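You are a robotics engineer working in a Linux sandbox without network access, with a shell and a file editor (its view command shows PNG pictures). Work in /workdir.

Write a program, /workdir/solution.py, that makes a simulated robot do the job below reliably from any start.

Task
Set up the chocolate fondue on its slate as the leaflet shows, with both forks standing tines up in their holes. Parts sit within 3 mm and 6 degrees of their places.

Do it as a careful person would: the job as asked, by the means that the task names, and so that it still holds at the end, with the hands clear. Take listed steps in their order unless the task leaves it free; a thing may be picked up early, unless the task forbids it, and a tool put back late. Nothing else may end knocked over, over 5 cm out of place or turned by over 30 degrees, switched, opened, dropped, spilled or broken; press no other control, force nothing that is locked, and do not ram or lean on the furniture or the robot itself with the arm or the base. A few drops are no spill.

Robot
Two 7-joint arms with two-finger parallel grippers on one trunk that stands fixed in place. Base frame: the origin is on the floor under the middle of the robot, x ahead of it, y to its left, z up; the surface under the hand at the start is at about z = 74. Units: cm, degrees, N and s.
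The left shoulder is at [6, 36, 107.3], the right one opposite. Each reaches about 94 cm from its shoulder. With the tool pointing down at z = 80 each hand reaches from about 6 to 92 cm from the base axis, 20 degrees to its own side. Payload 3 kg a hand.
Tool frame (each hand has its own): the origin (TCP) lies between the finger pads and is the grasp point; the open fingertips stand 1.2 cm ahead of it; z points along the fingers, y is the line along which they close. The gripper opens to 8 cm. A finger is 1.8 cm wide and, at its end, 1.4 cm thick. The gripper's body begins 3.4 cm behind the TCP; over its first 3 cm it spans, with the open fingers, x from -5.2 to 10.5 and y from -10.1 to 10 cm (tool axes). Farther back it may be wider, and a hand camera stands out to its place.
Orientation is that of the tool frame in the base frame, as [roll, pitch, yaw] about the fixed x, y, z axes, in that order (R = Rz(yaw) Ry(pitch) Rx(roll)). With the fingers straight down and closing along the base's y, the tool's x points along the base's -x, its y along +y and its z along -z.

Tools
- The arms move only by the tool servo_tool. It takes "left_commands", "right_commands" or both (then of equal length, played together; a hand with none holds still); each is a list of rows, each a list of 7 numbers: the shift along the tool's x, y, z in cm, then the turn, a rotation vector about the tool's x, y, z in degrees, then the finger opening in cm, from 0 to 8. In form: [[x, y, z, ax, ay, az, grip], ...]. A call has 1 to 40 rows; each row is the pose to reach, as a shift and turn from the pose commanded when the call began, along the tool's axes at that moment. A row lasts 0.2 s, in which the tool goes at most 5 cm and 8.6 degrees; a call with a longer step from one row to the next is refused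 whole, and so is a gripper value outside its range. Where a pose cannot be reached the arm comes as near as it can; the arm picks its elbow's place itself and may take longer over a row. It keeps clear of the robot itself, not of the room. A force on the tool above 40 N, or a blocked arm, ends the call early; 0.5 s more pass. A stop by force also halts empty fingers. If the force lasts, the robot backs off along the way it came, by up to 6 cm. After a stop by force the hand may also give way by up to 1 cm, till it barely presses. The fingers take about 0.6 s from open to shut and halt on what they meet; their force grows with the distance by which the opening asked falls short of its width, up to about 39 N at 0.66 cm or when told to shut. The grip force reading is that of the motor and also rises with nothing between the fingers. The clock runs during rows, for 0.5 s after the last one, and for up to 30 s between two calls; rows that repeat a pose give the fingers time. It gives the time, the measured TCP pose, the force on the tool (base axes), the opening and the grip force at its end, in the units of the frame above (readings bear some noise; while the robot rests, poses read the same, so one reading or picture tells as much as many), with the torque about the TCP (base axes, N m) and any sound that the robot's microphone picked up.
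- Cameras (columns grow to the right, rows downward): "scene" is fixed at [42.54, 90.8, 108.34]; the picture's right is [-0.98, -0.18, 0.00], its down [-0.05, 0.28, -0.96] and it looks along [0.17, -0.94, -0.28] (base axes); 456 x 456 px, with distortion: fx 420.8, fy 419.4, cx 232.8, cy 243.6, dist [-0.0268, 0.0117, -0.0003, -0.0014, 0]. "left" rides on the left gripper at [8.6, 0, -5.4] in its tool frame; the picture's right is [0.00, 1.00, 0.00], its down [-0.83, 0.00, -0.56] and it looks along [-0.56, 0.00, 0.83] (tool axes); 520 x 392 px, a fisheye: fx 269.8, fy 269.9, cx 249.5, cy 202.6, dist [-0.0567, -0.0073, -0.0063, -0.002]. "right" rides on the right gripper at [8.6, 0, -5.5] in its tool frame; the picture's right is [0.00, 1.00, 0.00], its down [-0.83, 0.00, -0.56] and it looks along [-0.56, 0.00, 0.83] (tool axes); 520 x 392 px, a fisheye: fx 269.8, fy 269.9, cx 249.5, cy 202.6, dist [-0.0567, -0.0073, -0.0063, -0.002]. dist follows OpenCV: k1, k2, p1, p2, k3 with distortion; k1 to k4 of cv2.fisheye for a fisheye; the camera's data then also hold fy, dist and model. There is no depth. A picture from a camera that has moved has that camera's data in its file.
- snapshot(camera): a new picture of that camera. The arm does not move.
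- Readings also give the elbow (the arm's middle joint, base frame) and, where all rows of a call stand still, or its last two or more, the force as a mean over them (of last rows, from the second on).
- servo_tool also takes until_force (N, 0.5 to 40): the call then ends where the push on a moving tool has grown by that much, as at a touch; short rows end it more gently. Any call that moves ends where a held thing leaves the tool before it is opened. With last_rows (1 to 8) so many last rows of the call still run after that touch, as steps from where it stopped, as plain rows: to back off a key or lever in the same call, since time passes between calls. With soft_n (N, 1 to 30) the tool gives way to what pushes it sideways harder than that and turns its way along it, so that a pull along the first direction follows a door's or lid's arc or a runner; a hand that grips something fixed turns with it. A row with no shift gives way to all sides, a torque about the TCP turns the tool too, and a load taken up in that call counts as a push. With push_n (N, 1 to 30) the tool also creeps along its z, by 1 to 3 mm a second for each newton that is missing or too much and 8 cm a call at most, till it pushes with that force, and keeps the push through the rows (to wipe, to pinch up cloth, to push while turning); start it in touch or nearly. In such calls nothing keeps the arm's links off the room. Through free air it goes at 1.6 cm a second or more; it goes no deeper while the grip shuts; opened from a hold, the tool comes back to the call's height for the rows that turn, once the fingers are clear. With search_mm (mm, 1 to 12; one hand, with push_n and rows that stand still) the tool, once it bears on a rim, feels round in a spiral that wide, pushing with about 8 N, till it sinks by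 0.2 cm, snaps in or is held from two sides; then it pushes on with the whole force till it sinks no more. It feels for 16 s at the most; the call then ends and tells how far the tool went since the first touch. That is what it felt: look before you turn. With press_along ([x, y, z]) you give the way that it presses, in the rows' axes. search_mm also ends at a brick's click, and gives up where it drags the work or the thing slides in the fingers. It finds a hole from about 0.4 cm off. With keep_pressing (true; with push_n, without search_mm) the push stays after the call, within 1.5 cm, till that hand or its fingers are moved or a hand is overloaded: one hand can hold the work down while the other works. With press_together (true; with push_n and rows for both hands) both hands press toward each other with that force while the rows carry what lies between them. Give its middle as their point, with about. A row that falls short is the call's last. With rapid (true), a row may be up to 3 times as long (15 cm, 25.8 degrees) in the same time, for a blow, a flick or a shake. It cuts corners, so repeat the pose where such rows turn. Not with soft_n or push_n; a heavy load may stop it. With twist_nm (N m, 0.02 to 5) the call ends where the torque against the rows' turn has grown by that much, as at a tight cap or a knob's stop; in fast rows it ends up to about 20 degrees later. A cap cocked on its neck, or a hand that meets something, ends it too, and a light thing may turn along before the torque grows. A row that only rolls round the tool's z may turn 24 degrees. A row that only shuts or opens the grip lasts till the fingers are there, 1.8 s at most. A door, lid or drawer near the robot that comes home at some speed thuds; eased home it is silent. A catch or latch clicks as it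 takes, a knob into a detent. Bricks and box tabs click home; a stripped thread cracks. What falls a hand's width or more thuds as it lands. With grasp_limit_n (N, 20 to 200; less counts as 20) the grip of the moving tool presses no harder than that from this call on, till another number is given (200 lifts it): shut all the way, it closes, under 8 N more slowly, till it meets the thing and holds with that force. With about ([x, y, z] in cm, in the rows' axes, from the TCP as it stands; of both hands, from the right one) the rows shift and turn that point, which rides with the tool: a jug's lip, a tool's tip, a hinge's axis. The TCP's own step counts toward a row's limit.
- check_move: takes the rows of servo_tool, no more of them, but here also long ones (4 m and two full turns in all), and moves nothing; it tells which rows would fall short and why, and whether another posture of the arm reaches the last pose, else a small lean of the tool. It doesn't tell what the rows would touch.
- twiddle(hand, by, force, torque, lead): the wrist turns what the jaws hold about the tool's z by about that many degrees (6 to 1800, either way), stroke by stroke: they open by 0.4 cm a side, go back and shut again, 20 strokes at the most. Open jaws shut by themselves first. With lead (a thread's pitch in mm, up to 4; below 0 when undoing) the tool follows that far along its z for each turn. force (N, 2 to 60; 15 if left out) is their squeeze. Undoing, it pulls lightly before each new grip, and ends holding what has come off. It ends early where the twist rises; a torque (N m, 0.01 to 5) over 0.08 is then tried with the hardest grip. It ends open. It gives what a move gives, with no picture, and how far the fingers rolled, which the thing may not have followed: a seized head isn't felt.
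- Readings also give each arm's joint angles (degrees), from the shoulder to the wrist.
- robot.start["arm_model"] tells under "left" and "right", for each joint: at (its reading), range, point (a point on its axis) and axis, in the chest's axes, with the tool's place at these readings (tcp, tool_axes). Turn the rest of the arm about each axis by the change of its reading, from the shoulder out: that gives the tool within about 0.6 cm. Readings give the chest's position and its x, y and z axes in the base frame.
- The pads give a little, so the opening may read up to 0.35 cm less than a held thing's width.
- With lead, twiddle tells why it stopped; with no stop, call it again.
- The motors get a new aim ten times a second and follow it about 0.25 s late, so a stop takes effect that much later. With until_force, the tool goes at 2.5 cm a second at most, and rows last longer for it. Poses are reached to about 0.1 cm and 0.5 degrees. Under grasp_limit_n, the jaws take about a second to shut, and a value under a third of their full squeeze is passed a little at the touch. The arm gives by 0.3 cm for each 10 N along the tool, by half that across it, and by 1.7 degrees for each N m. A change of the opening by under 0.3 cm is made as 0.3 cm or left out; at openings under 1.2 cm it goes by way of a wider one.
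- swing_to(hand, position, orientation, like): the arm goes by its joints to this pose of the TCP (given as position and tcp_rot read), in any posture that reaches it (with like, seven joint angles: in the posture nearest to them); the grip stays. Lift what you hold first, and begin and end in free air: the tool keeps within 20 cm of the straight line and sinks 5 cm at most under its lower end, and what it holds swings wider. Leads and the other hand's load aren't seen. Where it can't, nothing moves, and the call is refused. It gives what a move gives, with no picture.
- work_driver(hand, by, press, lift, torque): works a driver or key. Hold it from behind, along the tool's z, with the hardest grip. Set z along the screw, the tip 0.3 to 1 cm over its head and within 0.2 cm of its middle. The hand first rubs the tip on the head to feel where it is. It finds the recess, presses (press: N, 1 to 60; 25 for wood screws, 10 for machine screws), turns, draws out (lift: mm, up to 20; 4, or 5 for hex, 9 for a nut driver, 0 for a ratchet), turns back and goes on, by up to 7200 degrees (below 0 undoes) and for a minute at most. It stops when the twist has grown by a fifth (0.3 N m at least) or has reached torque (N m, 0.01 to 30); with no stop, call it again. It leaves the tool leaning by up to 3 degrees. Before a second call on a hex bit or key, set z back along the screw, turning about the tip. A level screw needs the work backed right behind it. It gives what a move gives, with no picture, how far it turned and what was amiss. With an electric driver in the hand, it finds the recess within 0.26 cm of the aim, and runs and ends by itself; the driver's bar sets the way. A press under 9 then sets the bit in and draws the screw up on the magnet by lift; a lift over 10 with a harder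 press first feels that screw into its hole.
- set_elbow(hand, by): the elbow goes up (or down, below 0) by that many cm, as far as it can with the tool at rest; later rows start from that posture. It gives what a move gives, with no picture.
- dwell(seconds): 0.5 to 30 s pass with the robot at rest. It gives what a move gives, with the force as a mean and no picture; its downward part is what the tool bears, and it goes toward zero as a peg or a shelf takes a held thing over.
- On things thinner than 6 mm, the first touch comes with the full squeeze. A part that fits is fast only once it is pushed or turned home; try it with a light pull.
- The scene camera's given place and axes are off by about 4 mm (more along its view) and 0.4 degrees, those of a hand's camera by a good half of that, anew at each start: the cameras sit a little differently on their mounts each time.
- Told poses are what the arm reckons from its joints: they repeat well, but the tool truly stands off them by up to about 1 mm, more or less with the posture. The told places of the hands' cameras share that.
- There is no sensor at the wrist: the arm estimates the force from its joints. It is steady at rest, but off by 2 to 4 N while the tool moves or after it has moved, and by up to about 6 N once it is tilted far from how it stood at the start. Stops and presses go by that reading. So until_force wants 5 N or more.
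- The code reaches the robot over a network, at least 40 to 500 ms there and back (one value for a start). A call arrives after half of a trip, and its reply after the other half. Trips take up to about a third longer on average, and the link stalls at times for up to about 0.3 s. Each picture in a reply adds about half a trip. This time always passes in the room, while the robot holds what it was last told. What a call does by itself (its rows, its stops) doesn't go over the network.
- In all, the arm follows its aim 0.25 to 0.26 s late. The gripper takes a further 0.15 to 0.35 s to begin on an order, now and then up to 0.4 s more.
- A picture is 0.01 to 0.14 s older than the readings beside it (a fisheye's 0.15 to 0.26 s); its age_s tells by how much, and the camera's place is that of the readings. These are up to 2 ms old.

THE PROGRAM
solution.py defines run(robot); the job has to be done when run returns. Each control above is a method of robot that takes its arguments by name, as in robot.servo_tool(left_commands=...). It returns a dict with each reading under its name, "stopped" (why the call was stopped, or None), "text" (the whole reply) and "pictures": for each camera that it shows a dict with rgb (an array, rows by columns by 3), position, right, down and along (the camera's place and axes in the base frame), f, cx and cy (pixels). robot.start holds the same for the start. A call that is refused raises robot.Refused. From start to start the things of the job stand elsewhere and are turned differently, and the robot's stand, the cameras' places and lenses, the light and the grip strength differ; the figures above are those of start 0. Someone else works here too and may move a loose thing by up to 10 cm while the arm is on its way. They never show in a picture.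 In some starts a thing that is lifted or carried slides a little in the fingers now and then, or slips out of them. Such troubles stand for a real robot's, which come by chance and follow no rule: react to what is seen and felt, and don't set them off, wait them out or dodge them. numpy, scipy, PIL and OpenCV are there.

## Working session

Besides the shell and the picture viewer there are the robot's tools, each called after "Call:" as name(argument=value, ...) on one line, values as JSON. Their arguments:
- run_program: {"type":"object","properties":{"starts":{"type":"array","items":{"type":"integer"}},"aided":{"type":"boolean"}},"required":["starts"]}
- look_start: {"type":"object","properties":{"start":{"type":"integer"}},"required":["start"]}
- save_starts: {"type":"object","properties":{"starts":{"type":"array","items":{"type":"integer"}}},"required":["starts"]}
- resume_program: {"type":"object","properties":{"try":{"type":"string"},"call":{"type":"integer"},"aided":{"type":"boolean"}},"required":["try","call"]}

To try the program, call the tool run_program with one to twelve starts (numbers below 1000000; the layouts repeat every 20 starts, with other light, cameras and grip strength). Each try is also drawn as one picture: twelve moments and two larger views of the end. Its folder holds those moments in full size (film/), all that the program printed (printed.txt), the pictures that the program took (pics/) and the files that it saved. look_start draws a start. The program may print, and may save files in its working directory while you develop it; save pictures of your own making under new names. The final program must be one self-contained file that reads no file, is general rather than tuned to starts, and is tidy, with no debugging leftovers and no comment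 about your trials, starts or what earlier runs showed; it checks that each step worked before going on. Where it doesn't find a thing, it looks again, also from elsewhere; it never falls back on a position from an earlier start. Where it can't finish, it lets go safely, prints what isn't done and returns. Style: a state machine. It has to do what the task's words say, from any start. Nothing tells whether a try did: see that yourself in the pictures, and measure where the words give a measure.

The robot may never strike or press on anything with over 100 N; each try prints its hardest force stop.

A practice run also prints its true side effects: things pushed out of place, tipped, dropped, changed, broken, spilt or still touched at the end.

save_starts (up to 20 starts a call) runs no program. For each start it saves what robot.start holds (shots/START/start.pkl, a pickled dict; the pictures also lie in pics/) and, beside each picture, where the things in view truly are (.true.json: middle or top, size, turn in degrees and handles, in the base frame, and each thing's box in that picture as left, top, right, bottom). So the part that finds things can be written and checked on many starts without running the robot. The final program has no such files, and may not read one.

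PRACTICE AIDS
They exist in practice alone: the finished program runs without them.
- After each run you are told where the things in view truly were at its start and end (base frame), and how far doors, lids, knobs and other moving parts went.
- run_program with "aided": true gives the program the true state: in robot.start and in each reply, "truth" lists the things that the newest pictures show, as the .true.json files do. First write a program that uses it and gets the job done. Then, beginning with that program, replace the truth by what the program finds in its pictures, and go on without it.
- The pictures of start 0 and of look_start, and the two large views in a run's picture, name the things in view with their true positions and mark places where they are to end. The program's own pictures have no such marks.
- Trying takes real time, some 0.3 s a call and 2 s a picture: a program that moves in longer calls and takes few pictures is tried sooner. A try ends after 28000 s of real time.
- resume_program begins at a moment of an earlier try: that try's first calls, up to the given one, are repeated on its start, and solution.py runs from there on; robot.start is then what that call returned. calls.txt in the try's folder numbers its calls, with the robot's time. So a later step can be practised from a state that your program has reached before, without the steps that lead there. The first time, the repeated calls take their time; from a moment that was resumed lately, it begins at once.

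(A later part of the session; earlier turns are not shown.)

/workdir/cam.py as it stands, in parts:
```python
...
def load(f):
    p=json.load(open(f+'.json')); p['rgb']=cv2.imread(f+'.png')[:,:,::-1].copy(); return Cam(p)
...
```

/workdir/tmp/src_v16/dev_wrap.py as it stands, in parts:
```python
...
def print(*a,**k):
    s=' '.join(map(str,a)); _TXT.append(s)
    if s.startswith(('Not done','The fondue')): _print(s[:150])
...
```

View /workdir/tmp/leg1015.png

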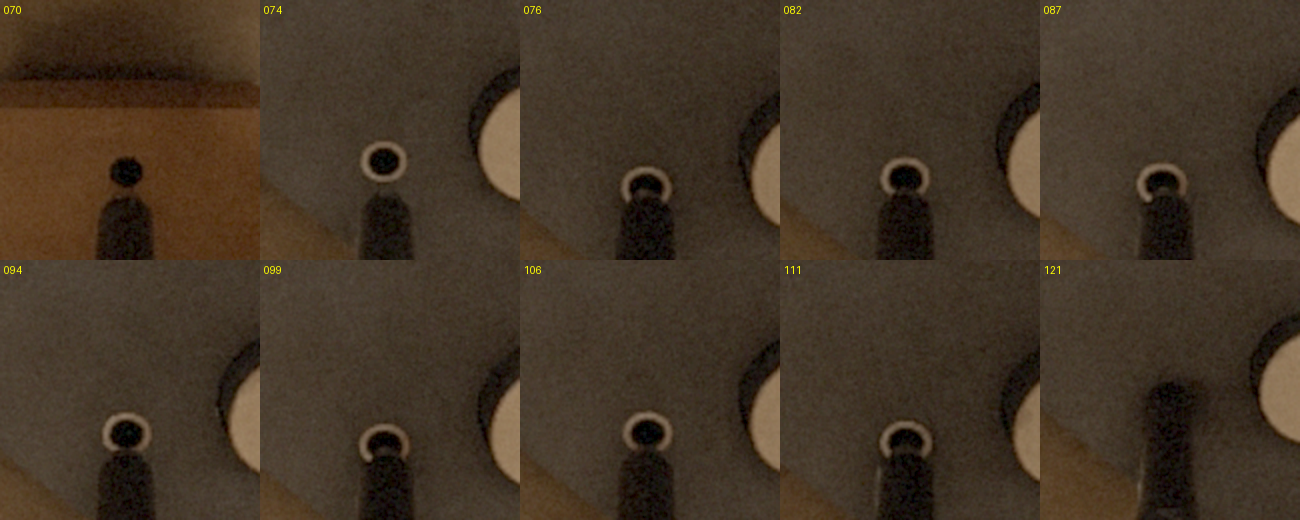

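Call:
run_program(starts=[1024,1025,1026,1027,1028,1029,1030,1031,1032,1033,1034,1035])

```text
start 1024: the program ran to its end; ended at 522 s after 239 calls; force stops 0; side effects: none; picture: runs/025_start1024/film.png
truly, at the start (base frame, cm): fondue slate middle [72.2, -1.1, 75.0], turned -7.0 degrees; warmer leg middle [57.3, -16.2, 79.6], turned -88.0 degrees; warmer leg middle [57.5, -21.8, 79.6], turned -88.0 degrees; warmer leg middle [51.9, -19.3, 79.6], turned -88.0 degrees; fondue fork middle [62.8, -16.0, 83.3], turned -88.0 degrees; fondue fork middle [63.0, -21.6, 83.3], turned -88.0 degrees; warmer candle middle [55.6, -2.5, 74.9], turned 71.0 degrees; warmer ring middle [53.7, 26.2, 74.5], turned -52.0 degrees; fondue pot middle [72.3, 18.0, 76.9], turned 171.0 degrees; fork holder middle [57.4, -19.0, 75.3], turned -88.0 degrees; grooved post middle [66.0, -42.4, 82.1], turned 90.0 degrees; grooved post middle [71.0, -38.4, 82.1], turned 180.0 degrees; grooved post middle [76.0, -42.4, 82.1], turned 90.0 degrees; grooved post middle [81.0, -38.4, 82.1], turned 90.0 degrees; post holder middle [73.5, -40.4, 75.2], turned -90.0 degrees; chimney cap middle [63.3, -51.8, 75.0], turned -90.0 degrees
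truly, at the end (base frame, cm): fondue slate middle [72.2, -1.1, 75.0], turned -7.0 degrees; warmer leg middle [64.2, -0.1, 79.0], turned 39.0 degrees; warmer leg middle [70.5, -4.9, 79.0], turned -98.0 degrees; warmer leg middle [71.5, 3.0, 79.0], turned 23.0 degrees; fondue fork middle [80.8, 1.4, 82.7], turned -6.0 degrees; fondue fork middle [79.9, -5.6, 82.7], turned 173.0 degrees; warmer candle middle [68.8, -0.7, 76.3], turned 49.0 degrees; warmer ring middle [68.7, -0.7, 82.5], turned -127.0 degrees; fondue pot middle [68.5, -3.3, 85.2], turned -7.0 degrees; grooved post middle [66.0, -42.4, 82.1], turned 90.0 degrees; fork holder middle [57.4, -19.0, 75.3], turned -88.0 degrees; grooved post middle [71.0, -38.4, 82.1], turned 180.0 degrees; chimney cap middle [63.3, -51.8, 75.0], turned -90.0 degrees
The fondue is set up.

start 1025: the program ran to its end; ended at 412 s after 226 calls; force stops 0; side effects: none; picture: runs/025_start1025/film.png
truly, at the start (base frame, cm): fondue slate middle [59.1, 2.3, 75.0], turned -3.0 degrees; warmer leg middle [70.4, -20.5, 79.6], turned -99.0 degrees; warmer leg middle [69.6, -26.0, 79.6], turned -99.0 degrees; warmer leg middle [64.6, -22.4, 79.6], turned -99.0 degrees; fondue fork middle [75.9, -21.3, 83.3], turned -99.0 degrees; fondue fork middle [75.0, -26.8, 83.3], turned -99.0 degrees; warmer candle middle [55.1, -15.9, 74.9], turned -109.0 degrees; warmer ring middle [51.7, 21.2, 74.5], turned -90.0 degrees; fondue pot middle [72.2, 22.5, 76.9], turned -94.0 degrees; fork holder middle [70.0, -23.2, 75.3], turned -99.0 degrees; grooved post middle [71.0, -47.4, 82.1], turned 90.0 degrees; grooved post middle [76.0, -43.4, 82.1], turned 180.0 degrees; grooved post middle [81.0, -47.4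, 82.1], turned 90.0 degrees; grooved post middle [86.0, -43.4, 82.1], turned 90.0 degrees; post holder middle [78.5, -45.4, 75.2], turned -90.0 degrees; chimney cap middle [68.3, -56.8, 75.0], turned -90.0 degrees
truly, at the end (base frame, cm): fondue slate middle [59.1, 2.3, 75.0], turned -3.0 degrees; warmer leg middle [51.1, 2.8, 79.0], turned 72.0 degrees; warmer leg middle [57.7, -1.6, 79.0], turned -18.0 degrees; warmer leg middle [58.1, 6.4, 79.0], turned -33.0 degrees; fondue fork middle [67.6, 5.3, 82.7], turned 176.0 degrees; fondue fork middle [67.2, -1.7, 82.7], turned 177.0 degrees; warmer candle middle [55.7, 2.6, 76.3], turned -67.0 degrees; warmer ring middle [55.7, 2.5, 82.5], turned -123.0 degrees; fondue pot middle [55.6, -0.3, 85.2], turned -1.0 degrees; grooved post middle [71.0, -47.4, 82.1], turned 90.0 degrees
The fondue is set up.

start 1026: the program ran to its end; ended at 446 s after 213 calls; force stops 0; side effects: none; picture: runs/025_start1026/film.png
truly, at the start (base frame, cm): fondue slate middle [65.3, 2.6, 75.0], turned 23.0 degrees; warmer leg middle [66.7, -16.3, 79.6], turned -80.0 degrees; warmer leg middle [67.6, -21.8, 79.6], turned -80.0 degrees; warmer leg middle [61.7, -20.0, 79.6], turned -80.0 degrees; fondue fork middle [72.1, -15.4, 83.3], turned -80.0 degrees; fondue fork middle [73.0, -20.9, 83.3], turned -80.0 degrees; warmer candle middle [48.2, -17.8, 74.9], turned -8.0 degrees; warmer ring middle [55.6, 26.0, 74.5], turned 90.0 degrees; fondue pot middle [72.9, 22.1, 76.9], turned -107.0 degrees; grooved post middle [66.0, -42.4, 82.1], turned 90.0 degrees; grooved post middle [71.0, -38.4, 82.1], turned 180.0 degrees; fork holder middle [67.2, -19.1, 75.3], turned -80.0 degrees; grooved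 post middle [76.0, -42.4, 82.1], turned 90.0 degrees; post holder middle [73.5, -40.4, 75.2], turned -90.0 degrees; grooved post middle [81.0, -38.4, 82.1], turned 90.0 degrees; chimney cap middle [63.3, -51.8, 75.0], turned -90.0 degrees
truly, at the end (base frame, cm): fondue slate middle [65.3, 2.6, 75.0], turned 23.0 degrees; warmer leg middle [57.9, -0.6, 79.0], turned 68.0 degrees; warmer leg middle [65.7, -1.6, 79.0], turned -52.0 degrees; warmer leg middle [62.7, 5.8, 79.0], turned -37.0 degrees; fondue fork middle [71.6, 9.0, 82.7], turned -157.0 degrees; fondue fork middle [74.3, 2.6, 82.7], turned -157.0 degrees; warmer candle middle [62.1, 1.2, 76.3], turned -1.0 degrees; warmer ring middle [62.1, 1.2, 82.5], turned 23.0 degrees; fondue pot middle [63.2, -1.2, 85.2], turned 24.0 degrees; grooved post middle [66.0, -42.4, 82.1], turned 90.0 degrees; grooved post middle [71.0, -38.4, 82.1], turned 180.0 degrees; chimney cap middle [63.3, -51.8, 75.0], turned -90.0 degrees; grooved post middle [76.0, -42.4, 82.1], turned 90.0 degrees
The fondue is set up.

start 1027: the program ran to its end; ended at 419 s after 220 calls; force stops 0; side effects: none; picture: runs/025_start1027/film.png
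truly, at the start (base frame, cm): fondue slate middle [69.0, 2.5, 75.0], turned -8.0 degrees; warmer leg middle [64.4, -19.2, 79.6], turned -63.0 degrees; warmer leg middle [67.0, -24.2, 79.6], turned -63.0 degrees; warmer leg middle [60.8, -24.2, 79.6], turned -63.0 degrees; fondue fork middle [69.3, -16.7, 83.3], turned -63.0 degrees; fondue fork middle [71.9, -21.6, 83.3], turned -63.0 degrees; warmer candle middle [47.6, 4.0, 74.9], turned 143.0 degrees; warmer ring middle [50.3, 21.1, 74.5], turned 90.0 degrees; fondue pot middle [64.1, 21.4, 76.9], turned -176.0 degrees; grooved post middle [66.0, -42.4, 82.1], turned 90.0 degrees; grooved post middle [71.0, -38.4, 82.1], turned 180.0 degrees; grooved post middle [76.0, -42.4, 82.1], turned 90.0 degrees; fork holder middle [65.7, -21.7, 75.3], turned -63.0 degrees; grooved post middle [81.0, -38.4, 82.1], turned 90.0 degrees; post holder middle [73.5, -40.4, 75.2], turned -90.0 degrees; chimney cap middle [63.3, -51.8, 75.0], turned -90.0 degrees
truly, at the end (base frame, cm): fondue slate middle [69.0, 2.5, 75.0], turned -8.0 degrees; warmer leg middle [67.3, -1.3, 79.0], turned -98.0 degrees; warmer leg middle [60.9, 3.5, 79.0], turned -53.0 degrees; warmer leg middle [68.3, 6.6, 79.0], turned -38.0 degrees; fondue fork middle [77.7, 4.8, 82.7], turned -7.0 degrees; fondue fork middle [76.7, -2.1, 82.7], turned 172.0 degrees; warmer candle middle [65.6, 2.9, 76.3], turned 135.0 degrees; warmer ring middle [65.6, 2.9, 82.5], turned -7.0 degrees; fondue pot middle [65.2, 0.3, 85.2], turned -8.0 degrees; grooved post middle [66.0, -42.4, 82.1], turned 90.0 degrees; grooved post middle [71.0, -38.4, 82.1], turned 180.0 degrees; chimney cap middle [63.3, -51.8, 75.0], turned -90.0 degrees; fork holder middle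 [65.7, -21.7, 75.3], turned -63.0 degrees
The fondue is set up.

start 1028: the program ran to its end; ended at 407 s after 215 calls; force stops 0; side effects: none; picture: runs/025_start1028/film.png
truly, at the start (base frame, cm): fondue slate middle [74.0, 5.0, 75.0], turned -158.0 degrees; warmer leg middle [60.5, -12.5, 79.6], turned -113.0 degrees; warmer leg middle [58.4, -17.7, 79.6], turned -113.0 degrees; warmer leg middle [54.4, -13.0, 79.6], turned -113.0 degrees; fondue fork middle [65.6, -14.7, 83.3], turned -113.0 degrees; fondue fork middle [63.4, -19.8, 83.3], turned -113.0 degrees; warmer candle middle [82.6, 22.1, 74.9], turned 119.0 degrees; warmer ring middle [50.9, 11.6, 74.5], turned 158.0 degrees; fondue pot middle [65.5, 29.3, 76.9], turned -76.0 degrees; grooved post middle [76.0, -33.4, 82.1], turned 180.0 degrees; fork holder middle [59.4, -15.1, 75.3], turned -113.0 degrees; grooved post middle [71.0, -37.4, 82.1], turned 90.0 degrees; grooved post middle [81.0, -37.4, 82.1], turned 90.0 degrees; grooved post middle [86.0, -33.4, 82.1], turned 90.0 degrees; post holder middle [78.5, -35.4, 75.2], turned -90.0 degrees; lamp roof middle [88.5, -22.2, 77.3], turned -92.0 degrees
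truly, at the end (base frame, cm): fondue slate middle [74.0, 5.0, 75.0], turned -158.0 degrees; warmer leg middle [81.5, 8.1, 79.0], turned -83.0 degrees; warmer leg middle [73.6, 9.2, 79.0], turned -145.0 degrees; warmer leg middle [76.7, 1.8, 79.0], turned -114.0 degrees; fondue fork middle [67.6, -1.3, 82.7], turned -158.0 degrees; fondue fork middle [65.0, 5.1, 82.7], turned -158.0 degrees; warmer candle middle [77.3, 6.4, 76.3], turned 50.0 degrees; warmer ring middle [77.3, 6.3, 82.5], turned 82.0 degrees; fondue pot middle [76.3, 8.8, 85.2], turned -157.0 degrees; grooved post middle [71.0, -37.4, 82.1], turned 90.0 degrees; fork holder middle [59.4, -15.1, 75.3], turned -113.0 degrees; grooved post middle [76.0, -33.4, 82.1], turned 180.0 degrees; chimney cap middle [68.3, -46.8, 75.0], turned -90.0 degrees
The fondue is set up.

start 1029: the program ran to its end; ended at 682 s after 310 calls; force stops 0; side effects: none; picture: runs/025_start1029/film.png
truly, at the start (base frame, cm): fondue slate middle [62.9, 2.3, 75.0], turned -92.0 degrees; warmer leg middle [62.6, -13.8, 79.6], turned -86.0 degrees; warmer leg middle [63.0, -19.4, 79.6], turned -86.0 degrees; warmer leg middle [57.3, -17.0, 79.6], turned -86.0 degrees; fondue fork middle [68.1, -13.5, 83.3], turned -86.0 degrees; fondue fork middle [68.5, -19.0, 83.3], turned -86.0 degrees; warmer candle middle [75.9, 9.3, 74.9], turned 48.0 degrees; warmer ring middle [50.5, 22.8, 74.5], turned 138.0 degrees; fondue pot middle [70.8, 25.1, 76.9], turned 136.0 degrees; grooved post middle [66.0, -42.4, 82.1], turned 90.0 degrees; fork holder middle [62.8, -16.6, 75.3], turned -86.0 degrees; grooved post middle [71.0, -38.4, 82.1], turned 180.0 degrees; fondue leaflet middle [92.7, 6.0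, 87.3], turned -92.0 degrees; grooved post middle [76.0, -42.4, 82.1], turned 90.0 degrees; grooved post middle [81.0, -38.4, 82.1], turned 90.0 degrees; post holder middle [73.5, -40.4, 75.2], turned -90.0 degrees
truly, at the end (base frame, cm): fondue slate middle [62.9, 2.3, 75.0], turned -92.0 degrees; warmer leg middle [63.2, 10.3, 79.0], turned 28.0 degrees; warmer leg middle [59.0, 3.6, 79.0], turned 136.0 degrees; warmer leg middle [66.9, 3.3, 79.0], turned -32.0 degrees; fondue fork middle [66.0, -6.2, 82.7], turned -93.0 degrees; fondue fork middle [59.0, -5.9, 82.7], turned -93.0 degrees; warmer candle middle [63.1, 5.8, 76.3], turned 11.0 degrees; warmer ring middle [63.1, 5.7, 82.5], turned 148.0 degrees; fondue pot middle [60.4, 5.9, 85.2], turned -92.0 degrees; grooved post middle [66.0, -42.4, 82.1], turned 90.0 degrees; grooved post middle [71.0, -38.4, 82.1], turned 180.0 degrees; chimney cap middle [63.3, -51.8, 75.0], turned -90.0 degrees; fork holder middle [62.8, -16.6, 75.3], turned -86.0 degrees; grooved post middle [76.0, -42.4, 82.1], turned 90.0 degrees
The fondue is set up.

start 1030: the program ran to its end; ended at 405 s after 214 calls; force stops 0; side effects: none; picture: runs/025_start1030/film.png
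truly, at the start (base frame, cm): fondue slate middle [71.9, 1.0, 75.0], turned 179.0 degrees; warmer leg middle [75.8, -11.4, 79.6], turned -86.0 degrees; warmer leg middle [76.1, -17.0, 79.6], turned -86.0 degrees; warmer leg middle [70.5, -14.5, 79.6], turned -86.0 degrees; fondue fork middle [81.3, -11.0, 83.3], turned -86.0 degrees; fondue fork middle [81.6, -16.6, 83.3], turned -86.0 degrees; warmer candle middle [54.3, 0.9, 74.9], turned -166.0 degrees; warmer ring middle [54.0, 18.3, 74.5], turned 99.0 degrees; fondue pot middle [72.6, 16.7, 76.9], turned -93.0 degrees; grooved post middle [71.0, -47.4, 82.1], turned 90.0 degrees; grooved post middle [76.0, -43.4, 82.1], turned 180.0 degrees; fork holder middle [76.0, -14.2, 75.3], turned -86.0 degrees; grooved post middle [81.0, -47.4, 82.1], turned 90.0 degrees; post holder middle [78.5, -45.4, 75.2], turned -90.0 degrees; grooved post middle [86.0, -43.4, 82.1], turned 90.0 degrees; chimney cap middle [68.3, -56.8, 75.0], turned -90.0 degrees
truly, at the end (base frame, cm): fondue slate middle [71.9, 1.0, 75.0], turned 179.0 degrees; warmer leg middle [80.0, 0.9, 79.0], turned 14.0 degrees; warmer leg middle [73.2, 5.0, 79.0], turned -91.0 degrees; warmer leg middle [73.0, -3.0, 79.0], turned -16.0 degrees; fondue fork middle [63.7, 4.7, 82.7], turned 179.0 degrees; fondue fork middle [63.5, -2.4, 82.7], turned 180.0 degrees; warmer candle middle [75.4, 0.9, 76.3], turned 103.0 degrees; warmer ring middle [75.5, 1.0, 82.5], turned 59.0 degrees; fondue pot middle [75.5, 3.5, 85.2], turned 179.0 degrees; grooved post middle [71.0, -47.4, 82.1], turned 90.0 degrees
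The fondue is set up.

start 1031: the program ran to its end; ended at 409 s after 222 calls; force stops 0; side effects: none; picture: runs/025_start1031/film.png
truly, at the start (base frame, cm): fondue slate middle [68.7, -2.4, 75.0], turned 26.0 degrees; warmer leg middle [55.7, -27.6, 79.6], turned -69.0 degrees; warmer leg middle [57.7, -32.8, 79.6], turned -69.0 degrees; warmer leg middle [51.5, -32.2, 79.6], turned -69.0 degrees; fondue fork middle [60.8, -25.6, 83.3], turned -69.0 degrees; fondue fork middle [62.8, -30.8, 83.3], turned -69.0 degrees; warmer candle middle [48.1, -5.5, 74.9], turned 1.0 degrees; warmer ring middle [48.1, 10.0, 74.5], turned -5.0 degrees; fondue pot middle [75.1, 16.7, 76.9], turned 89.0 degrees; fork holder middle [56.7, -30.2, 75.3], turned -69.0 degrees; grooved post middle [66.0, -52.4, 82.1], turned 90.0 degrees; grooved post middle [71.0, -48.4, 82.1], turned 180.0 degrees; grooved post middle [76.0, -52.4, 82.1], turned 90.0 degrees; post holder middle [73.5, -50.4, 75.2], turned -90.0 degrees; grooved post middle [81.0, -48.4, 82.1], turned 90.0 degrees; chimney cap middle [63.3, -61.8, 75.0], turned -90.0 degrees
truly, at the end (base frame, cm): fondue slate middle [68.7, -2.4, 75.0], turned 26.0 degrees; warmer leg middle [69.4, -6.5, 79.0], turned -3.0 degrees; warmer leg middle [61.4, -5.9, 79.0], turned -34.0 degrees; warmer leg middle [65.9, 0.7, 79.0], turned -34.0 degrees; fondue fork middle [74.7, 4.4, 82.7], turned -155.0 degrees; fondue fork middle [77.7, -1.9, 82.7], turned -154.0 degrees; warmer candle middle [65.5, -3.8, 76.3], turned 12.0 degrees; warmer ring middle [65.6, -3.9, 82.5], turned -94.0 degrees; fondue pot middle [66.6, -6.3, 85.2], turned 25.0 degrees; fork holder middle [56.7, -30.2, 75.3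], turned -69.0 degrees; grooved post middle [66.0, -52.4, 82.1], turned 90.0 degrees; grooved post middle [71.0, -48.4, 82.1], turned 180.0 degrees
The fondue is set up.

start 1032: the program ran to its end; ended at 495 s after 233 calls; force stops 0; side effects: none; picture: runs/025_start1032/film.png
truly, at the start (base frame, cm): fondue slate middle [73.4, 14.0, 75.0], turned 175.0 degrees; warmer leg middle [61.2, -8.1, 79.6], turned -101.0 degrees; warmer leg middle [60.1, -13.6, 79.6], turned -101.0 degrees; warmer leg middle [55.3, -9.8, 79.6], turned -101.0 degrees; fondue fork middle [66.6, -9.1, 83.3], turned -101.0 degrees; fondue fork middle [65.5, -14.6, 83.3], turned -101.0 degrees; warmer candle middle [57.1, -0.2, 74.9], turned 55.0 degrees; warmer ring middle [53.0, 25.1, 74.5], turned -86.0 degrees; fondue pot middle [73.4, 35.1, 76.9], turned 121.0 degrees; fork holder middle [60.7, -10.8, 75.3], turned -101.0 degrees; grooved post middle [71.0, -32.4, 82.1], turned 90.0 degrees; grooved post middle [76.0, -28.4, 82.1], turned 180.0 degrees; grooved post middle [81.0, -32.4, 82.1], turned 90.0 degrees; post holder middle [78.5, -30.4, 75.2], turned -90.0 degrees; grooved post middle [86.0, -28.4, 82.1], turned 90.0 degrees; chimney cap middle [68.3, -41.8, 75.0], turned -90.0 degrees
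truly, at the end (base frame, cm): fondue slate middle [73.4, 14.0, 75.0], turned 175.0 degrees; warmer leg middle [81.4, 13.3, 79.0], turned -65.0 degrees; warmer leg middle [74.9, 17.9, 79.0], turned 175.0 degrees; warmer leg middle [74.1, 10.0, 79.0], turned -125.0 degrees; fondue fork middle [64.7, 11.4, 82.7], turned -6.0 degrees; fondue fork middle [65.4, 18.3, 82.7], turned -6.0 degrees; warmer candle middle [76.9, 13.7, 76.3], turned 94.0 degrees; warmer ring middle [76.8, 13.7, 82.5], turned -65.0 degrees; fondue pot middle [77.2, 16.4, 85.2], turned 174.0 degrees; grooved post middle [71.0, -32.4, 82.1], turned 90.0 degrees; chimney cap middle [68.3, -41.8, 75.0], turned -90.0 degrees; grooved post middle [76.0, -28.4, 82.1], turned 180.0 degrees
The fondue is set up.

start 1033: the program ran to its end; ended at 473 s after 241 calls; force stops 0; side effects: none; picture: runs/025_start1033/film.png
truly, at the start (base frame, cm): fondue slate middle [60.6, 11.6, 75.0], turned -25.0 degrees; warmer leg middle [65.2, -5.0, 79.6], turned -96.0 degrees; warmer leg middle [64.6, -10.5, 79.6], turned -96.0 degrees; warmer leg middle [59.4, -7.2, 79.6], turned -96.0 degrees; fondue fork middle [70.7, -5.6, 83.3], turned -96.0 degrees; fondue fork middle [70.0, -11.2, 83.3], turned -96.0 degrees; warmer candle middle [43.7, 7.3, 74.9], turned -5.0 degrees; warmer ring middle [51.9, 34.0, 74.5], turned 25.0 degrees; fondue pot middle [72.8, 32.8, 76.9], turned 96.0 degrees; grooved post middle [66.0, -32.4, 82.1], turned 90.0 degrees; grooved post middle [71.0, -28.4, 82.1], turned 180.0 degrees; grooved post middle [76.0, -32.4, 82.1], turned 90.0 degrees; grooved post middle [81.0, -28.4, 82.1], turned 90.0 degrees; fork holder middle [64.9, -7.8, 75.3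], turned -96.0 degrees; post holder middle [73.5, -30.4, 75.2], turned -90.0 degrees; chimney cap middle [63.3, -41.8, 75.0], turned -90.0 degrees
truly, at the end (base frame, cm): fondue slate middle [60.6, 11.6, 75.0], turned -25.0 degrees; warmer leg middle [53.2, 15.0, 79.0], turned 155.0 degrees; warmer leg middle [57.8, 8.5, 79.0], turned 80.0 degrees; fondue fork middle [69.5, 11.3, 82.7], turned -25.0 degrees; fondue fork middle [66.6, 4.9, 82.7], turned 155.0 degrees; warmer candle middle [57.4, 13.0, 76.3], turned 15.0 degrees; warmer ring middle [57.4, 13.0, 82.5], turned -25.0 degrees; fondue pot middle [56.3, 10.7, 85.2], turned -25.0 degrees; grooved post middle [66.0, -32.4, 82.1], turned 90.0 degrees; chimney cap middle [63.3, -41.8, 75.0], turned -90.0 degrees; grooved post middle [71.0, -28.4, 82.1], turned 180.0 degrees; grooved post middle [76.0, -32.4, 82.1], turned 90.0 degrees
The fondue is set up.

start 1034: the program ran to its end; ended at 490 s after 248 calls; force stops 0; side effects: none; picture: runs/025_start1034/film.png
truly, at the start (base frame, cm): fondue slate middle [63.2, -4.9, 75.0], turned 162.0 degrees; warmer leg middle [66.3, -20.3, 79.6], turned -79.0 degrees; warmer leg middle [67.4, -25.8, 79.6], turned -79.0 degrees; warmer leg middle [61.4, -24.1, 79.6], turned -79.0 degrees; fondue fork middle [71.7, -19.3, 83.3], turned -79.0 degrees; fondue fork middle [72.8, -24.8, 83.3], turned -79.0 degrees; warmer candle middle [49.3, -25.3, 74.9], turned 134.0 degrees; warmer ring middle [49.5, 19.2, 74.5], turned 96.0 degrees; fondue pot middle [70.7, 14.7, 76.9], turned -100.0 degrees; grooved post middle [66.0, -52.4, 82.1], turned 90.0 degrees; grooved post middle [71.0, -48.4, 82.1], turned 180.0 degrees; fork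 holder middle [66.8, -23.1, 75.3], turned -79.0 degrees; grooved post middle [76.0, -52.4, 82.1], turned 90.0 degrees; post holder middle [73.5, -50.4, 75.2], turned -90.0 degrees; chimney cap middle [63.3, -61.8, 75.0], turned -90.0 degrees; grooved post middle [81.0, -48.4, 82.1], turned 90.0 degrees
truly, at the end (base frame, cm): fondue slate middle [63.2, -4.9, 75.0], turned 162.0 degrees; warmer leg middle [65.6, -1.5, 79.0], turned 42.0 degrees; warmer leg middle [70.9, -7.4, 79.0], turned -78.0 degrees; warmer leg middle [63.1, -9.0, 79.0], turned -48.0 degrees; fondue fork middle [54.2, -5.6, 82.7], turned 162.0 degrees; fondue fork middle [56.4, 1.0, 82.7], turned 162.0 degrees; warmer candle middle [66.5, -5.9, 76.3], turned 177.0 degrees; warmer ring middle [66.6, -5.9, 82.5], turned 42.0 degrees; fondue pot middle [67.3, -3.4, 85.2], turned 162.0 degrees; grooved post middle [66.0, -52.4, 82.1], turned 90.0 degrees; grooved post middle [71.0, -48.4, 82.1], turned 180.0 degrees; fork holder middle [66.7, -23.0, 75.3], turned -79.0 degrees
The fondue is set up.

start 1035: the program ran to its end; ended at 434 s after 235 calls; force stops 0; side effects: none; picture: runs/025_start1035/film.png
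truly, at the start (base frame, cm): fondue slate middle [67.5, -2.7, 75.0], turned -90.0 degrees; warmer leg middle [61.0, -19.4, 79.6], turned -78.0 degrees; warmer leg middle [62.2, -24.9, 79.6], turned -78.0 degrees; warmer leg middle [56.2, -23.3, 79.6], turned -78.0 degrees; fondue fork middle [66.4, -18.2, 83.3], turned -78.0 degrees; fondue fork middle [67.6, -23.7, 83.3], turned -78.0 degrees; warmer candle middle [80.1, -13.2, 74.9], turned -64.0 degrees; warmer ring middle [51.8, 6.5, 74.5], turned 86.0 degrees; fondue pot middle [73.9, 19.7, 76.9], turned 43.0 degrees; fork holder middle [61.6, -22.2, 75.3], turned -78.0 degrees; grooved post middle [71.0, -47.4, 82.1], turned 90.0 degrees; grooved post middle [76.0, -43.4, 82.1], turned 180.0 degrees; grooved post middle [81.0, -47.4, 82.1], turned 90.0 degrees; post holder middle [78.5, -45.4, 75.2], turned -90.0 degrees; grooved post middle [86.0, -43.4, 82.1], turned 90.0 degrees; chimney cap middle [68.3, -56.8, 75.0], turned -90.0 degrees
truly, at the end (base frame, cm): fondue slate middle [67.5, -2.7, 75.0], turned -90.0 degrees; warmer leg middle [63.5, -1.5, 79.0], turned 45.0 degrees; warmer leg middle [67.5, 5.4, 79.0], turned -60.0 degrees; warmer leg middle [71.5, -1.5, 79.0], turned -45.0 degrees; fondue fork middle [71.0, -11.0, 82.7], turned -90.0 degrees; fondue fork middle [64.0, -11.0, 82.7], turned -91.0 degrees; warmer candle middle [67.5, 0.9, 76.3], turned -110.0 degrees; warmer ring middle [67.6, 0.8, 82.5], turned 30.0 degrees; fondue pot middle [64.9, 0.7, 85.2], turned -89.0 degrees; fork holder middle [61.6, -22.2, 75.3], turned -77.0 degrees; grooved post middle [71.0, -47.4, 82.1], turned 90.0 degrees
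The fondue is set up.
```

```bash
cd /workdir && md5sum solution.py && python3 - <<'E'
import numpy as np
# slate | legs | forks | candle | ring | pot
D={
1024:((72.2,-1.1,-7),[(64.2,-0.1),(70.5,-4.9),(71.5,3.0)],[(80.8,1.4,-6),(79.9,-5.6,173)],(68.8,-0.7),(68.7,-0.7,-127),(68.5,-3.3,-7)),
1025:((59.1,2.3,-3),[(51.1,2.8),(57.7,-1.6),(58.1,6.4)],[(67.6,5.3,176),(67.2,-1.7,177)],(55.7,2.6),(55.7,2.5,-123),(55.6,-0.3,-1)),
1026:((65.3,2.6,23),[(57.9,-0.6),(65.7,-1.6),(62.7,5.8)],[(71.6,9.0,-157),(74.3,2.6,-157)],(62.1,1.2),(62.1,1.2,23),(63.2,-1.2,24)),
1027:((69.0,2.5,-8),[(67.3,-1.3),(60.9,3.5),(68.3,6.6)],[(77.7,4.8,-7),(76.7,-2.1,172)],(65.6,2.9),(65.6,2.9,-7),(65.2,0.3,-8)),
1028:((74.0,5.0,-158),[(81.5,8.1),(73.6,9.2),(76.7,1.8)],[(67.6,-1.3,-158),(65.0,5.1,-158)],(77.3,6.4),(77.3,6.3,82),(76.3,8.8,-157)),
1029:((62.9,2.3,-92),[(63.2,10.3),(59.0,3.6),(66.9,3.3)],[(66.0,-6.2,-93),(59.0,-5.9,-93)],(63.1,5.8),(63.1,5.7,148),(60.4,5.9,-92)),
1030:((71.9,1.0,179),[(80.0,0.9),(73.2,5.0),(73.0,-3.0)],[(63.7,4.7,179),(63.5,-2.4,180)],(75.4,0.9),(75.5,1.0,59),(75.5,3.5,179)),
1031:((68.7,-2.4,26),[(69.4,-6.5),(61.4,-5.9),(65.9,0.7)],[(74.7,4.4,-155),(77.7,-1.9,-154)],(65.5,-3.8),(65.6,-3.9,-94),(66.6,-6.3,25)),
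1032:((73.4,14.0,175),[(81.4,13.3),(74.9,17.9),(74.1,10.0)],[(64.7,11.4,-6),(65.4,18.3,-6)],(76.9,13.7),(76.8,13.7,-65),(77.2,16.4,174)),
1033:((60.6,11.6,-25),[(53.2,15.0),(57.8,8.5)],[(69.5,11.3,-25),(66.6,4.9,155)],(57.4,13.0),(57.4,13.0,-25),(56.3,10.7,-25)),
1034:((63.2,-4.9,162),[(65.6,-1.5),(70.9,-7.4),(63.1,-9.0)],[(54.2,-5.6,162),(56.4,1.0,162)],(66.5,-5.9),(66.6,-5.9,42),(67.3,-3.4,162)),
1035:((67.5,-2.7,-90),[(63.5,-1.5),(67.5,5.4),(71.5,-1.5)],[(71.0,-11.0,-90),(64.0,-11.0,-91)],(67.5,0.9),(67.6,0.8,30),(64.9,0.7,-89)),
}
w=lambda a,p:(a+p/2)%p-p/2
LH=[np.array([-3.5,0])+4.6*np.array([np.cos(a),np.sin(a)]) for a in np.radians([60,180,300])]
FH=[np.array([8.3,3.5]),np.array([8.3,-3.5])]
for k,(s,legs,forks,c,r,p) in D.items():
    a=np.radians(s[2]);R=np.array([[np.cos(a),-np.sin(a)],[np.sin(a),np.cos(a)]])
    rel=lambda q:R.T@(np.array(q[:2])-s[:2])
    e=lambda q,H:min(np.linalg.norm(rel(q)-h) for h in H)*10
    print(k,'mm: legs %.1f forks %.1f candle %.1f ring %.1f pot %.1f'%(max(e(l,LH) for l in legs),max(e(f,FH) for f in forks),e(c,[[-3.5,0]]),e(r,[[-3.5,0]]),e(p,[[-3.5,-2.6]])),
      '| deg: forks',[w(f[2]-s[2],180) for f in forks],'ring',w(r[2]-s[2],120),'pot',w(p[2]-s[2],360))
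E
python3 - <<'E'
import glob,os,json,numpy as np
os.chdir('/workdir')
for d in sorted(glob.glob('runs/025_start*')):
    out=[];n=0
    for l in open(d+'/calls.txt'):
        w=l.split()
        if w[3]=='snapshot':
            out.append(n);n=0
        else:n+=1
    print(d[-4:],len(out),':',' '.join(map(str,out)))
for s in (1029,1024):
    print('==',s)
    for f in sorted(glob.glob(f'runs/025_start{s}/pics/*.json')):
        j=json.load(open(f))
        print(os.path.basename(f)[:-5],*np.round(j['position'],1),end=' | ')
    print()
E
```

```text
7533a8bb44871f4d1ec157701a4abdb0  solution.py
1024 mm: legs 0.4 forks 1.1 candle 0.8 ring 0.4 pot 1.0 | deg: forks [1.0, 0.0] ring 0.0 pot 0.0
1025 mm: legs 1.2 forks 0.7 candle 1.5 ring 1.0 pot 2.3 | deg: forks [-1.0, 0.0] ring 0.0 pot 2.0
1026 mm: legs 0.8 forks 0.7 candle 0.4 ring 0.4 pot 1.1 | deg: forks [0.0, 0.0] ring 0.0 pot 1.0
1027 mm: legs 1.5 forks 0.4 candle 1.1 ring 1.1 pot 1.2 | deg: forks [1.0, 0.0] ring 1.0 pot 0.0
1028 mm: legs 1.0 forks 0.6 candle 1.0 ring 0.6 pot 0.8 | deg: forks [0.0, 0.0] ring 0.0 pot 1.0
1029 mm: legs 1.0 forks 1.4 candle 0.8 ring 1.3 pot 0.3 | deg: forks [-1.0, -1.0] ring 0.0 pot 0.0
1030 mm: legs 0.5 forks 0.7 candle 0.4 ring 1.2 pot 0.7 | deg: forks [0.0, 1.0] ring 0.0 pot 0.0
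1031 mm: legs 0.5 forks 0.8 candle 1.4 ring 0.6 pot 1.0 | deg: forks [-1.0, 0.0] ring 0.0 pot -1.0
1032 mm: legs 1.7 forks 2.1 candle 0.1 ring 0.9 pot 1.4 | deg: forks [-1.0, -1.0] ring 0.0 pot -1.0
1033 mm: legs 0.6 forks 1.1 candle 0.8 ring 0.8 pot 0.4 | deg: forks [0.0, 0.0] ring 0.0 pot 0.0
1034 mm: legs 0.6 forks 0.7 candle 0.9 ring 1.1 pot 1.1 | deg: forks [0.0, 0.0] ring 0.0 pot 0.0
1035 mm: legs 0.2 forks 0.0 candle 1.0 ring 1.0 pot 1.0 | deg: forks [0.0, -1.0] ring 0.0 pot 1.0
1024 71 : 2 2 1 1 1 2 1 1 1 1 1 6 1 1 8 2 1 1 6 3 1 5 1 1 1 3 1 1 9 1 1 1 3 2 1 8 3 7 2 1 1 1 3 2 1 4 1 2 1 1 3 2 1 9 1 1 1 2 2 2 1 8 3 1 4 2 1 7 1 1 1
1025 69 : 2 2 1 1 1 2 1 1 2 1 1 6 1 1 8 1 1 1 6 2 1 5 1 1 1 6 2 1 4 1 1 1 2 1 1 4 2 1 1 1 6 1 2 5 1 1 1 1 6 1 1 5 1 1 4 1 6 1 1 8 1 1 6 2 1 8 1 1 1
1026 69 : 2 2 1 1 1 2 1 1 2 1 1 3 1 1 4 1 1 1 2 2 1 8 1 1 1 5 1 1 5 1 1 1 3 2 1 8 2 1 1 1 2 1 1 6 1 1 1 1 5 1 1 8 1 1 2 1 6 3 1 4 1 1 3 2 1 6 1 1 1
1027 69 : 2 2 1 1 1 2 1 1 1 1 1 2 1 1 8 2 1 1 6 2 1 5 1 1 1 5 2 1 5 2 1 1 3 1 1 5 1 1 1 1 3 1 1 5 1 1 1 1 3 2 1 8 1 1 1 1 6 2 1 8 3 1 5 2 1 8 1 1 1
1028 74 : 2 2 1 1 1 2 1 1 1 1 2 1 1 1 1 1 3 1 1 8 1 1 1 2 2 1 4 1 1 1 2 2 1 5 1 1 1 3 2 1 4 1 1 1 1 2 1 1 4 1 1 1 1 3 1 1 5 1 1 2 1 4 2 1 9 1 1 6 2 1 8 1 1 1
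1029 89 : 2 2 1 1 1 2 1 1 1 1 1 3 1 1 7 2 1 1 6 2 1 8 1 1 1 4 2 1 5 1 1 1 6 5 1 1 2 2 7 2 8 1 3 5 4 8 2 1 1 1 3 1 1 8 1 1 1 1 4 1 1 6 1 1 1 1 1 6 2 1 9 1 1 1 2 6 2 1 3 8 3 2 2 2 1 5 1 1 1
1030 69 : 2 2 1 1 1 2 1 1 1 1 1 6 1 1 4 2 1 1 6 1 1 4 1 1 1 3 2 1 5 1 1 1 3 2 1 8 1 1 1 1 4 1 1 4 2 1 1 1 4 1 1 9 1 1 2 1 4 2 1 5 1 1 6 2 1 6 1 1 1
1031 69 : 2 2 1 1 1 2 1 1 1 1 1 4 1 1 4 2 1 1 6 2 1 8 1 1 1 6 2 1 6 1 1 1 4 2 1 4 1 1 1 1 6 1 1 5 2 1 1 1 3 1 1 9 1 1 2 1 6 2 1 5 1 1 6 2 2 5 1 1 1
1032 72 : 2 2 1 1 1 2 1 1 1 1 1 4 1 1 5 1 1 1 2 2 1 8 1 1 1 2 2 1 8 1 1 1 5 2 1 8 1 1 1 2 1 1 1 4 1 1 8 1 1 1 1 6 1 1 8 1 1 1 1 5 2 1 8 1 1 6 3 1 7 1 1 1
1033 76 : 2 2 1 1 1 2 1 1 2 1 1 5 1 1 8 1 1 1 3 2 1 4 2 1 1 4 1 1 4 2 1 1 3 2 1 9 1 1 1 1 6 1 1 4 1 1 1 2 1 1 1 6 1 1 7 1 1 1 1 4 2 1 8 3 1 1 7 3 1 3 2 1 5 1 1 1
1034 73 : 2 2 1 1 1 2 1 1 2 1 1 2 1 1 4 1 1 1 4 2 1 8 1 1 1 6 2 1 8 1 1 1 6 1 1 8 2 1 1 1 2 1 1 8 1 1 1 1 3 1 1 6 1 1 2 1 6 2 1 8 3 8 3 8 1 1 3 1 1 8 1 1 1
1035 71 : 2 2 1 1 1 2 1 1 2 1 1 3 1 1 8 1 1 1 6 2 1 4 1 1 1 6 2 1 4 1 1 1 2 1 1 8 3 8 1 1 1 1 3 1 1 7 3 1 1 1 5 1 1 8 1 1 2 1 5 2 1 8 1 1 6 2 1 5 1 1 1
== 1029
000_left 52.7 23.8 108.8 | 000_right 39.6 -25.5 113.0 | 000_scene 20.1 -103.0 113.6 | 003_left 41.5 20.1 115.5 | 007_right 41.5 -16.0 115.4 | 010_right 53.8 5.8 100.4 | 012_right 52.2 -3.9 100.5 | 015_right 60.6 -8.9 100.4 | 019_left 60.4 12.9 100.5 | 022_left 51.9 8.0 100.4 | 024_left 53.6 -1.6 100.5 | 027_left 68.1 11.0 101.4 | 030_left 67.8 11.6 84.3 | 032_left 67.8 11.6 81.5 | 037_left 67.8 11.5 84.1 | 040_left 57.3 12.1 85.8 | 042_left 57.2 12.1 84.1 | 052_left 57.3 12.0 87.1 | 056_right 49.2 -17.8 101.4 | 059_right 48.9 -17.4 90.9 | 061_right 48.9 -17.3 86.4 | 070_right 48.9 -17.4 88.9 | 074_right 62.4 -3.9 88.9 | 076_right 62.4 -3.8 87.2 | 087_right 62.5 -3.8 89.8 | 090_right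 55.9 -7.6 100.2 | 092_right 55.9 -7.6 89.8 | 095_right 55.9 -7.6 85.3 | 100_right 55.9 -7.8 87.8 | 104_right 60.7 1.8 87.8 | 106_right 60.6 1.8 86.3 | 113_right 60.6 1.6 88.6 | 116_right 57.2 -26.3 100.2 | 118_right 57.2 -26.2 89.7 | 120_right 57.1 -26.2 85.2 | 128_right 57.1 -26.2 87.7 | 135_right 38.8 -5.2 100.5 | 138_right 37.0 -14.8 100.4 | 140_right 45.6 -19.7 100.4 | 144_left 38.7 -2.2 102.7 | 147_left 38.7 -2.2 86.5 | 156_left 38.7 -2.1 84.6 | 160_left 54.1 12.6 106.6 | 170_right 54.0 -10.0 108.7 | 172_right 61.1 -5.3 88.5 | 177_right 61.1 -5.4 86.6 | 183_right 61.0 -5.2 87.1 | 189_right 61.0 -5.1 87.1 | 199_right 61.0 -5.1 89.5 | 202_left 57.8 12.8 94.0 | 204_left 46.8 30.0 102.6 | 207_left 46.3 30.5 84.5 | 209_left 46.3 30.5 82.1 | 213_left 46.4 30.6 84.7 | 215_left 57.7 12.5 93.2 | 217_left 57.7 12.7 91.7 | 227_left 57.7 12.8 94.2 | 229_left 53.3 5.9 96.6 | 231_left 74.9 30.4 101.4 | 234_left 75.6 30.2 87.8 | 236_left 75.6 30.1 84.3 | 241_left 75.8 30.4 87.0 | 244_left 53.3 5.8 95.7 | 246_left 53.1 5.9 94.9 | 253_left 60.3 16.0 100.5 | 255_left 51.8 11.1 100.5 | 258_left 53.4 1.5 100.5 | 260_left 59.8 14.8 101.3 | 262_left 59.6 14.8 96.0 | 264_left 59.7 14.7 92.6 | 271_left 59.8 14.8 95.2 | 275_left 60.7 15.1 95.6 | 277_left 60.7 15.1 94.0 | 287_left 60.3 16.0 100.4 | 290_left 51.8 11.2 100.4 | 292_left 53.5 1.5 100.3 | 294_left 67.7 -4.3 97.9 | 297_left 67.7 -4.2 93.4 | 304_left 67.6 -4.2 96.0 | 308_left 66.4 3.2 96.2 | 310_left 66.4 3.1 94.7 | 314_left 66.4 3.1 94.6 | 323_left 66.5 3.0 96.7 | 328_right 69.1 -27.4 99.5 | 331_right 69.2 -27.6 94.6 | 334_right 69.3 -27.6 97.1 | 337_right 58.8 -14.4 97.6 | 339_right 58.9 -14.4 95.9 | 346_right 58.8 -14.4 97.9 | 348_right 53.8 6.2 100.4 | 350_right 52.0 -3.4 100.4 | 352_right 60.5 -8.4 100.4 | 
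== 1024
000_left 51.5 27.3 108.4 | 000_right 43.9 -23.9 110.4 | 000_scene 37.1 -76.3 110.9 | 003_left 41.4 20.0 115.5 | 007_right 41.4 -16.0 115.4 | 010_right 62.7 2.7 100.4 | 013_right 60.9 -6.9 100.4 | 016_right 69.4 -12.0 100.5 | 020_left 69.5 9.4 100.5 | 023_left 61.0 4.4 100.5 | 026_left 62.6 -5.2 100.5 | 029_left 48.1 1.6 101.5 | 032_left 48.1 1.9 84.3 | 034_left 48.2 1.9 81.5 | 043_left 48.1 1.8 84.1 | 046_left 63.4 6.1 85.7 | 048_left 63.3 6.1 84.1 | 060_left 63.5 6.1 86.9 | 064_right 44.2 -20.2 102.5 | 067_right 44.0 -19.6 92.1 | 069_right 44.0 -19.6 87.5 | 078_right 44.1 -19.6 90.2 | 083_right 74.6 -4.1 90.1 | 085_right 74.6 -4.1 88.4 | 093_right 74.5 -4.3 91.0 | 096_right 50.6 -10.1 100.3 | 098_right 50.5 -10.0 89.9 | 101_right 50.5 -10.0 85.4 | 105_right 50.5 -10.0 87.8 | 108_right 62.9 -9.3 87.7 | 110_right 63.0 -9.4 86.0 | 121_right 63.0 -9.4 88.5 | 124_right 50.3 -26.4 101.5 | 126_right 50.3 -26.4 91.1 | 128_right 50.3 -26.4 86.6 | 133_right 50.2 -26.5 89.0 | 137_right 62.7 -8.2 89.0 | 139_right 62.7 -8.3 87.4 | 149_right 62.6 -8.4 87.8 | 153_right 62.6 -8.3 87.3 | 162_right 62.6 -8.4 89.7 | 166_left 62.5 5.7 94.2 | 168_left 45.9 21.7 102.6 | 171_left 45.7 22.0 84.4 | 173_left 45.8 22.0 82.1 | 177_left 45.7 22.1 84.7 | 181_left 63.0 5.9 93.2 | 183_left 62.8 5.8 91.6 | 188_left 62.9 5.9 94.2 | 191_left 78.3 0.9 96.6 | 194_left 62.6 13.6 101.5 | 196_left 62.3 14.2 87.8 | 199_left 62.4 14.2 84.4 | 203_left 62.2 14.3 86.9 | 206_left 78.4 0.9 95.5 | 209_left 78.5 0.9 93.8 | 220_left 66.1 9.8 100.4 | 222_left 57.6 5.0 100.4 | 224_left 59.2 -4.7 100.4 | 226_left 62.4 -6.4 96.7 | 230_left 62.3 -6.3 92.3 | 233_left 62.3 -6.3 94.9 | 236_left 71.1 2.6 95.2 | 238_left 71.1 2.6 93.6 | 248_left 71.2 2.5 95.7 | 252_right 63.5 -30.8 98.0 | 255_right 63.3 -30.8 93.3 | 260_right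 63.3 -31.0 96.0 | 263_right 70.8 -4.4 96.4 | 265_right 70.8 -4.4 94.8 | 274_right 70.8 -4.5 96.8 | 276_right 62.6 3.1 100.5 | 278_right 61.0 -6.5 100.5 | 280_right 69.4 -11.4 100.5 | 
```

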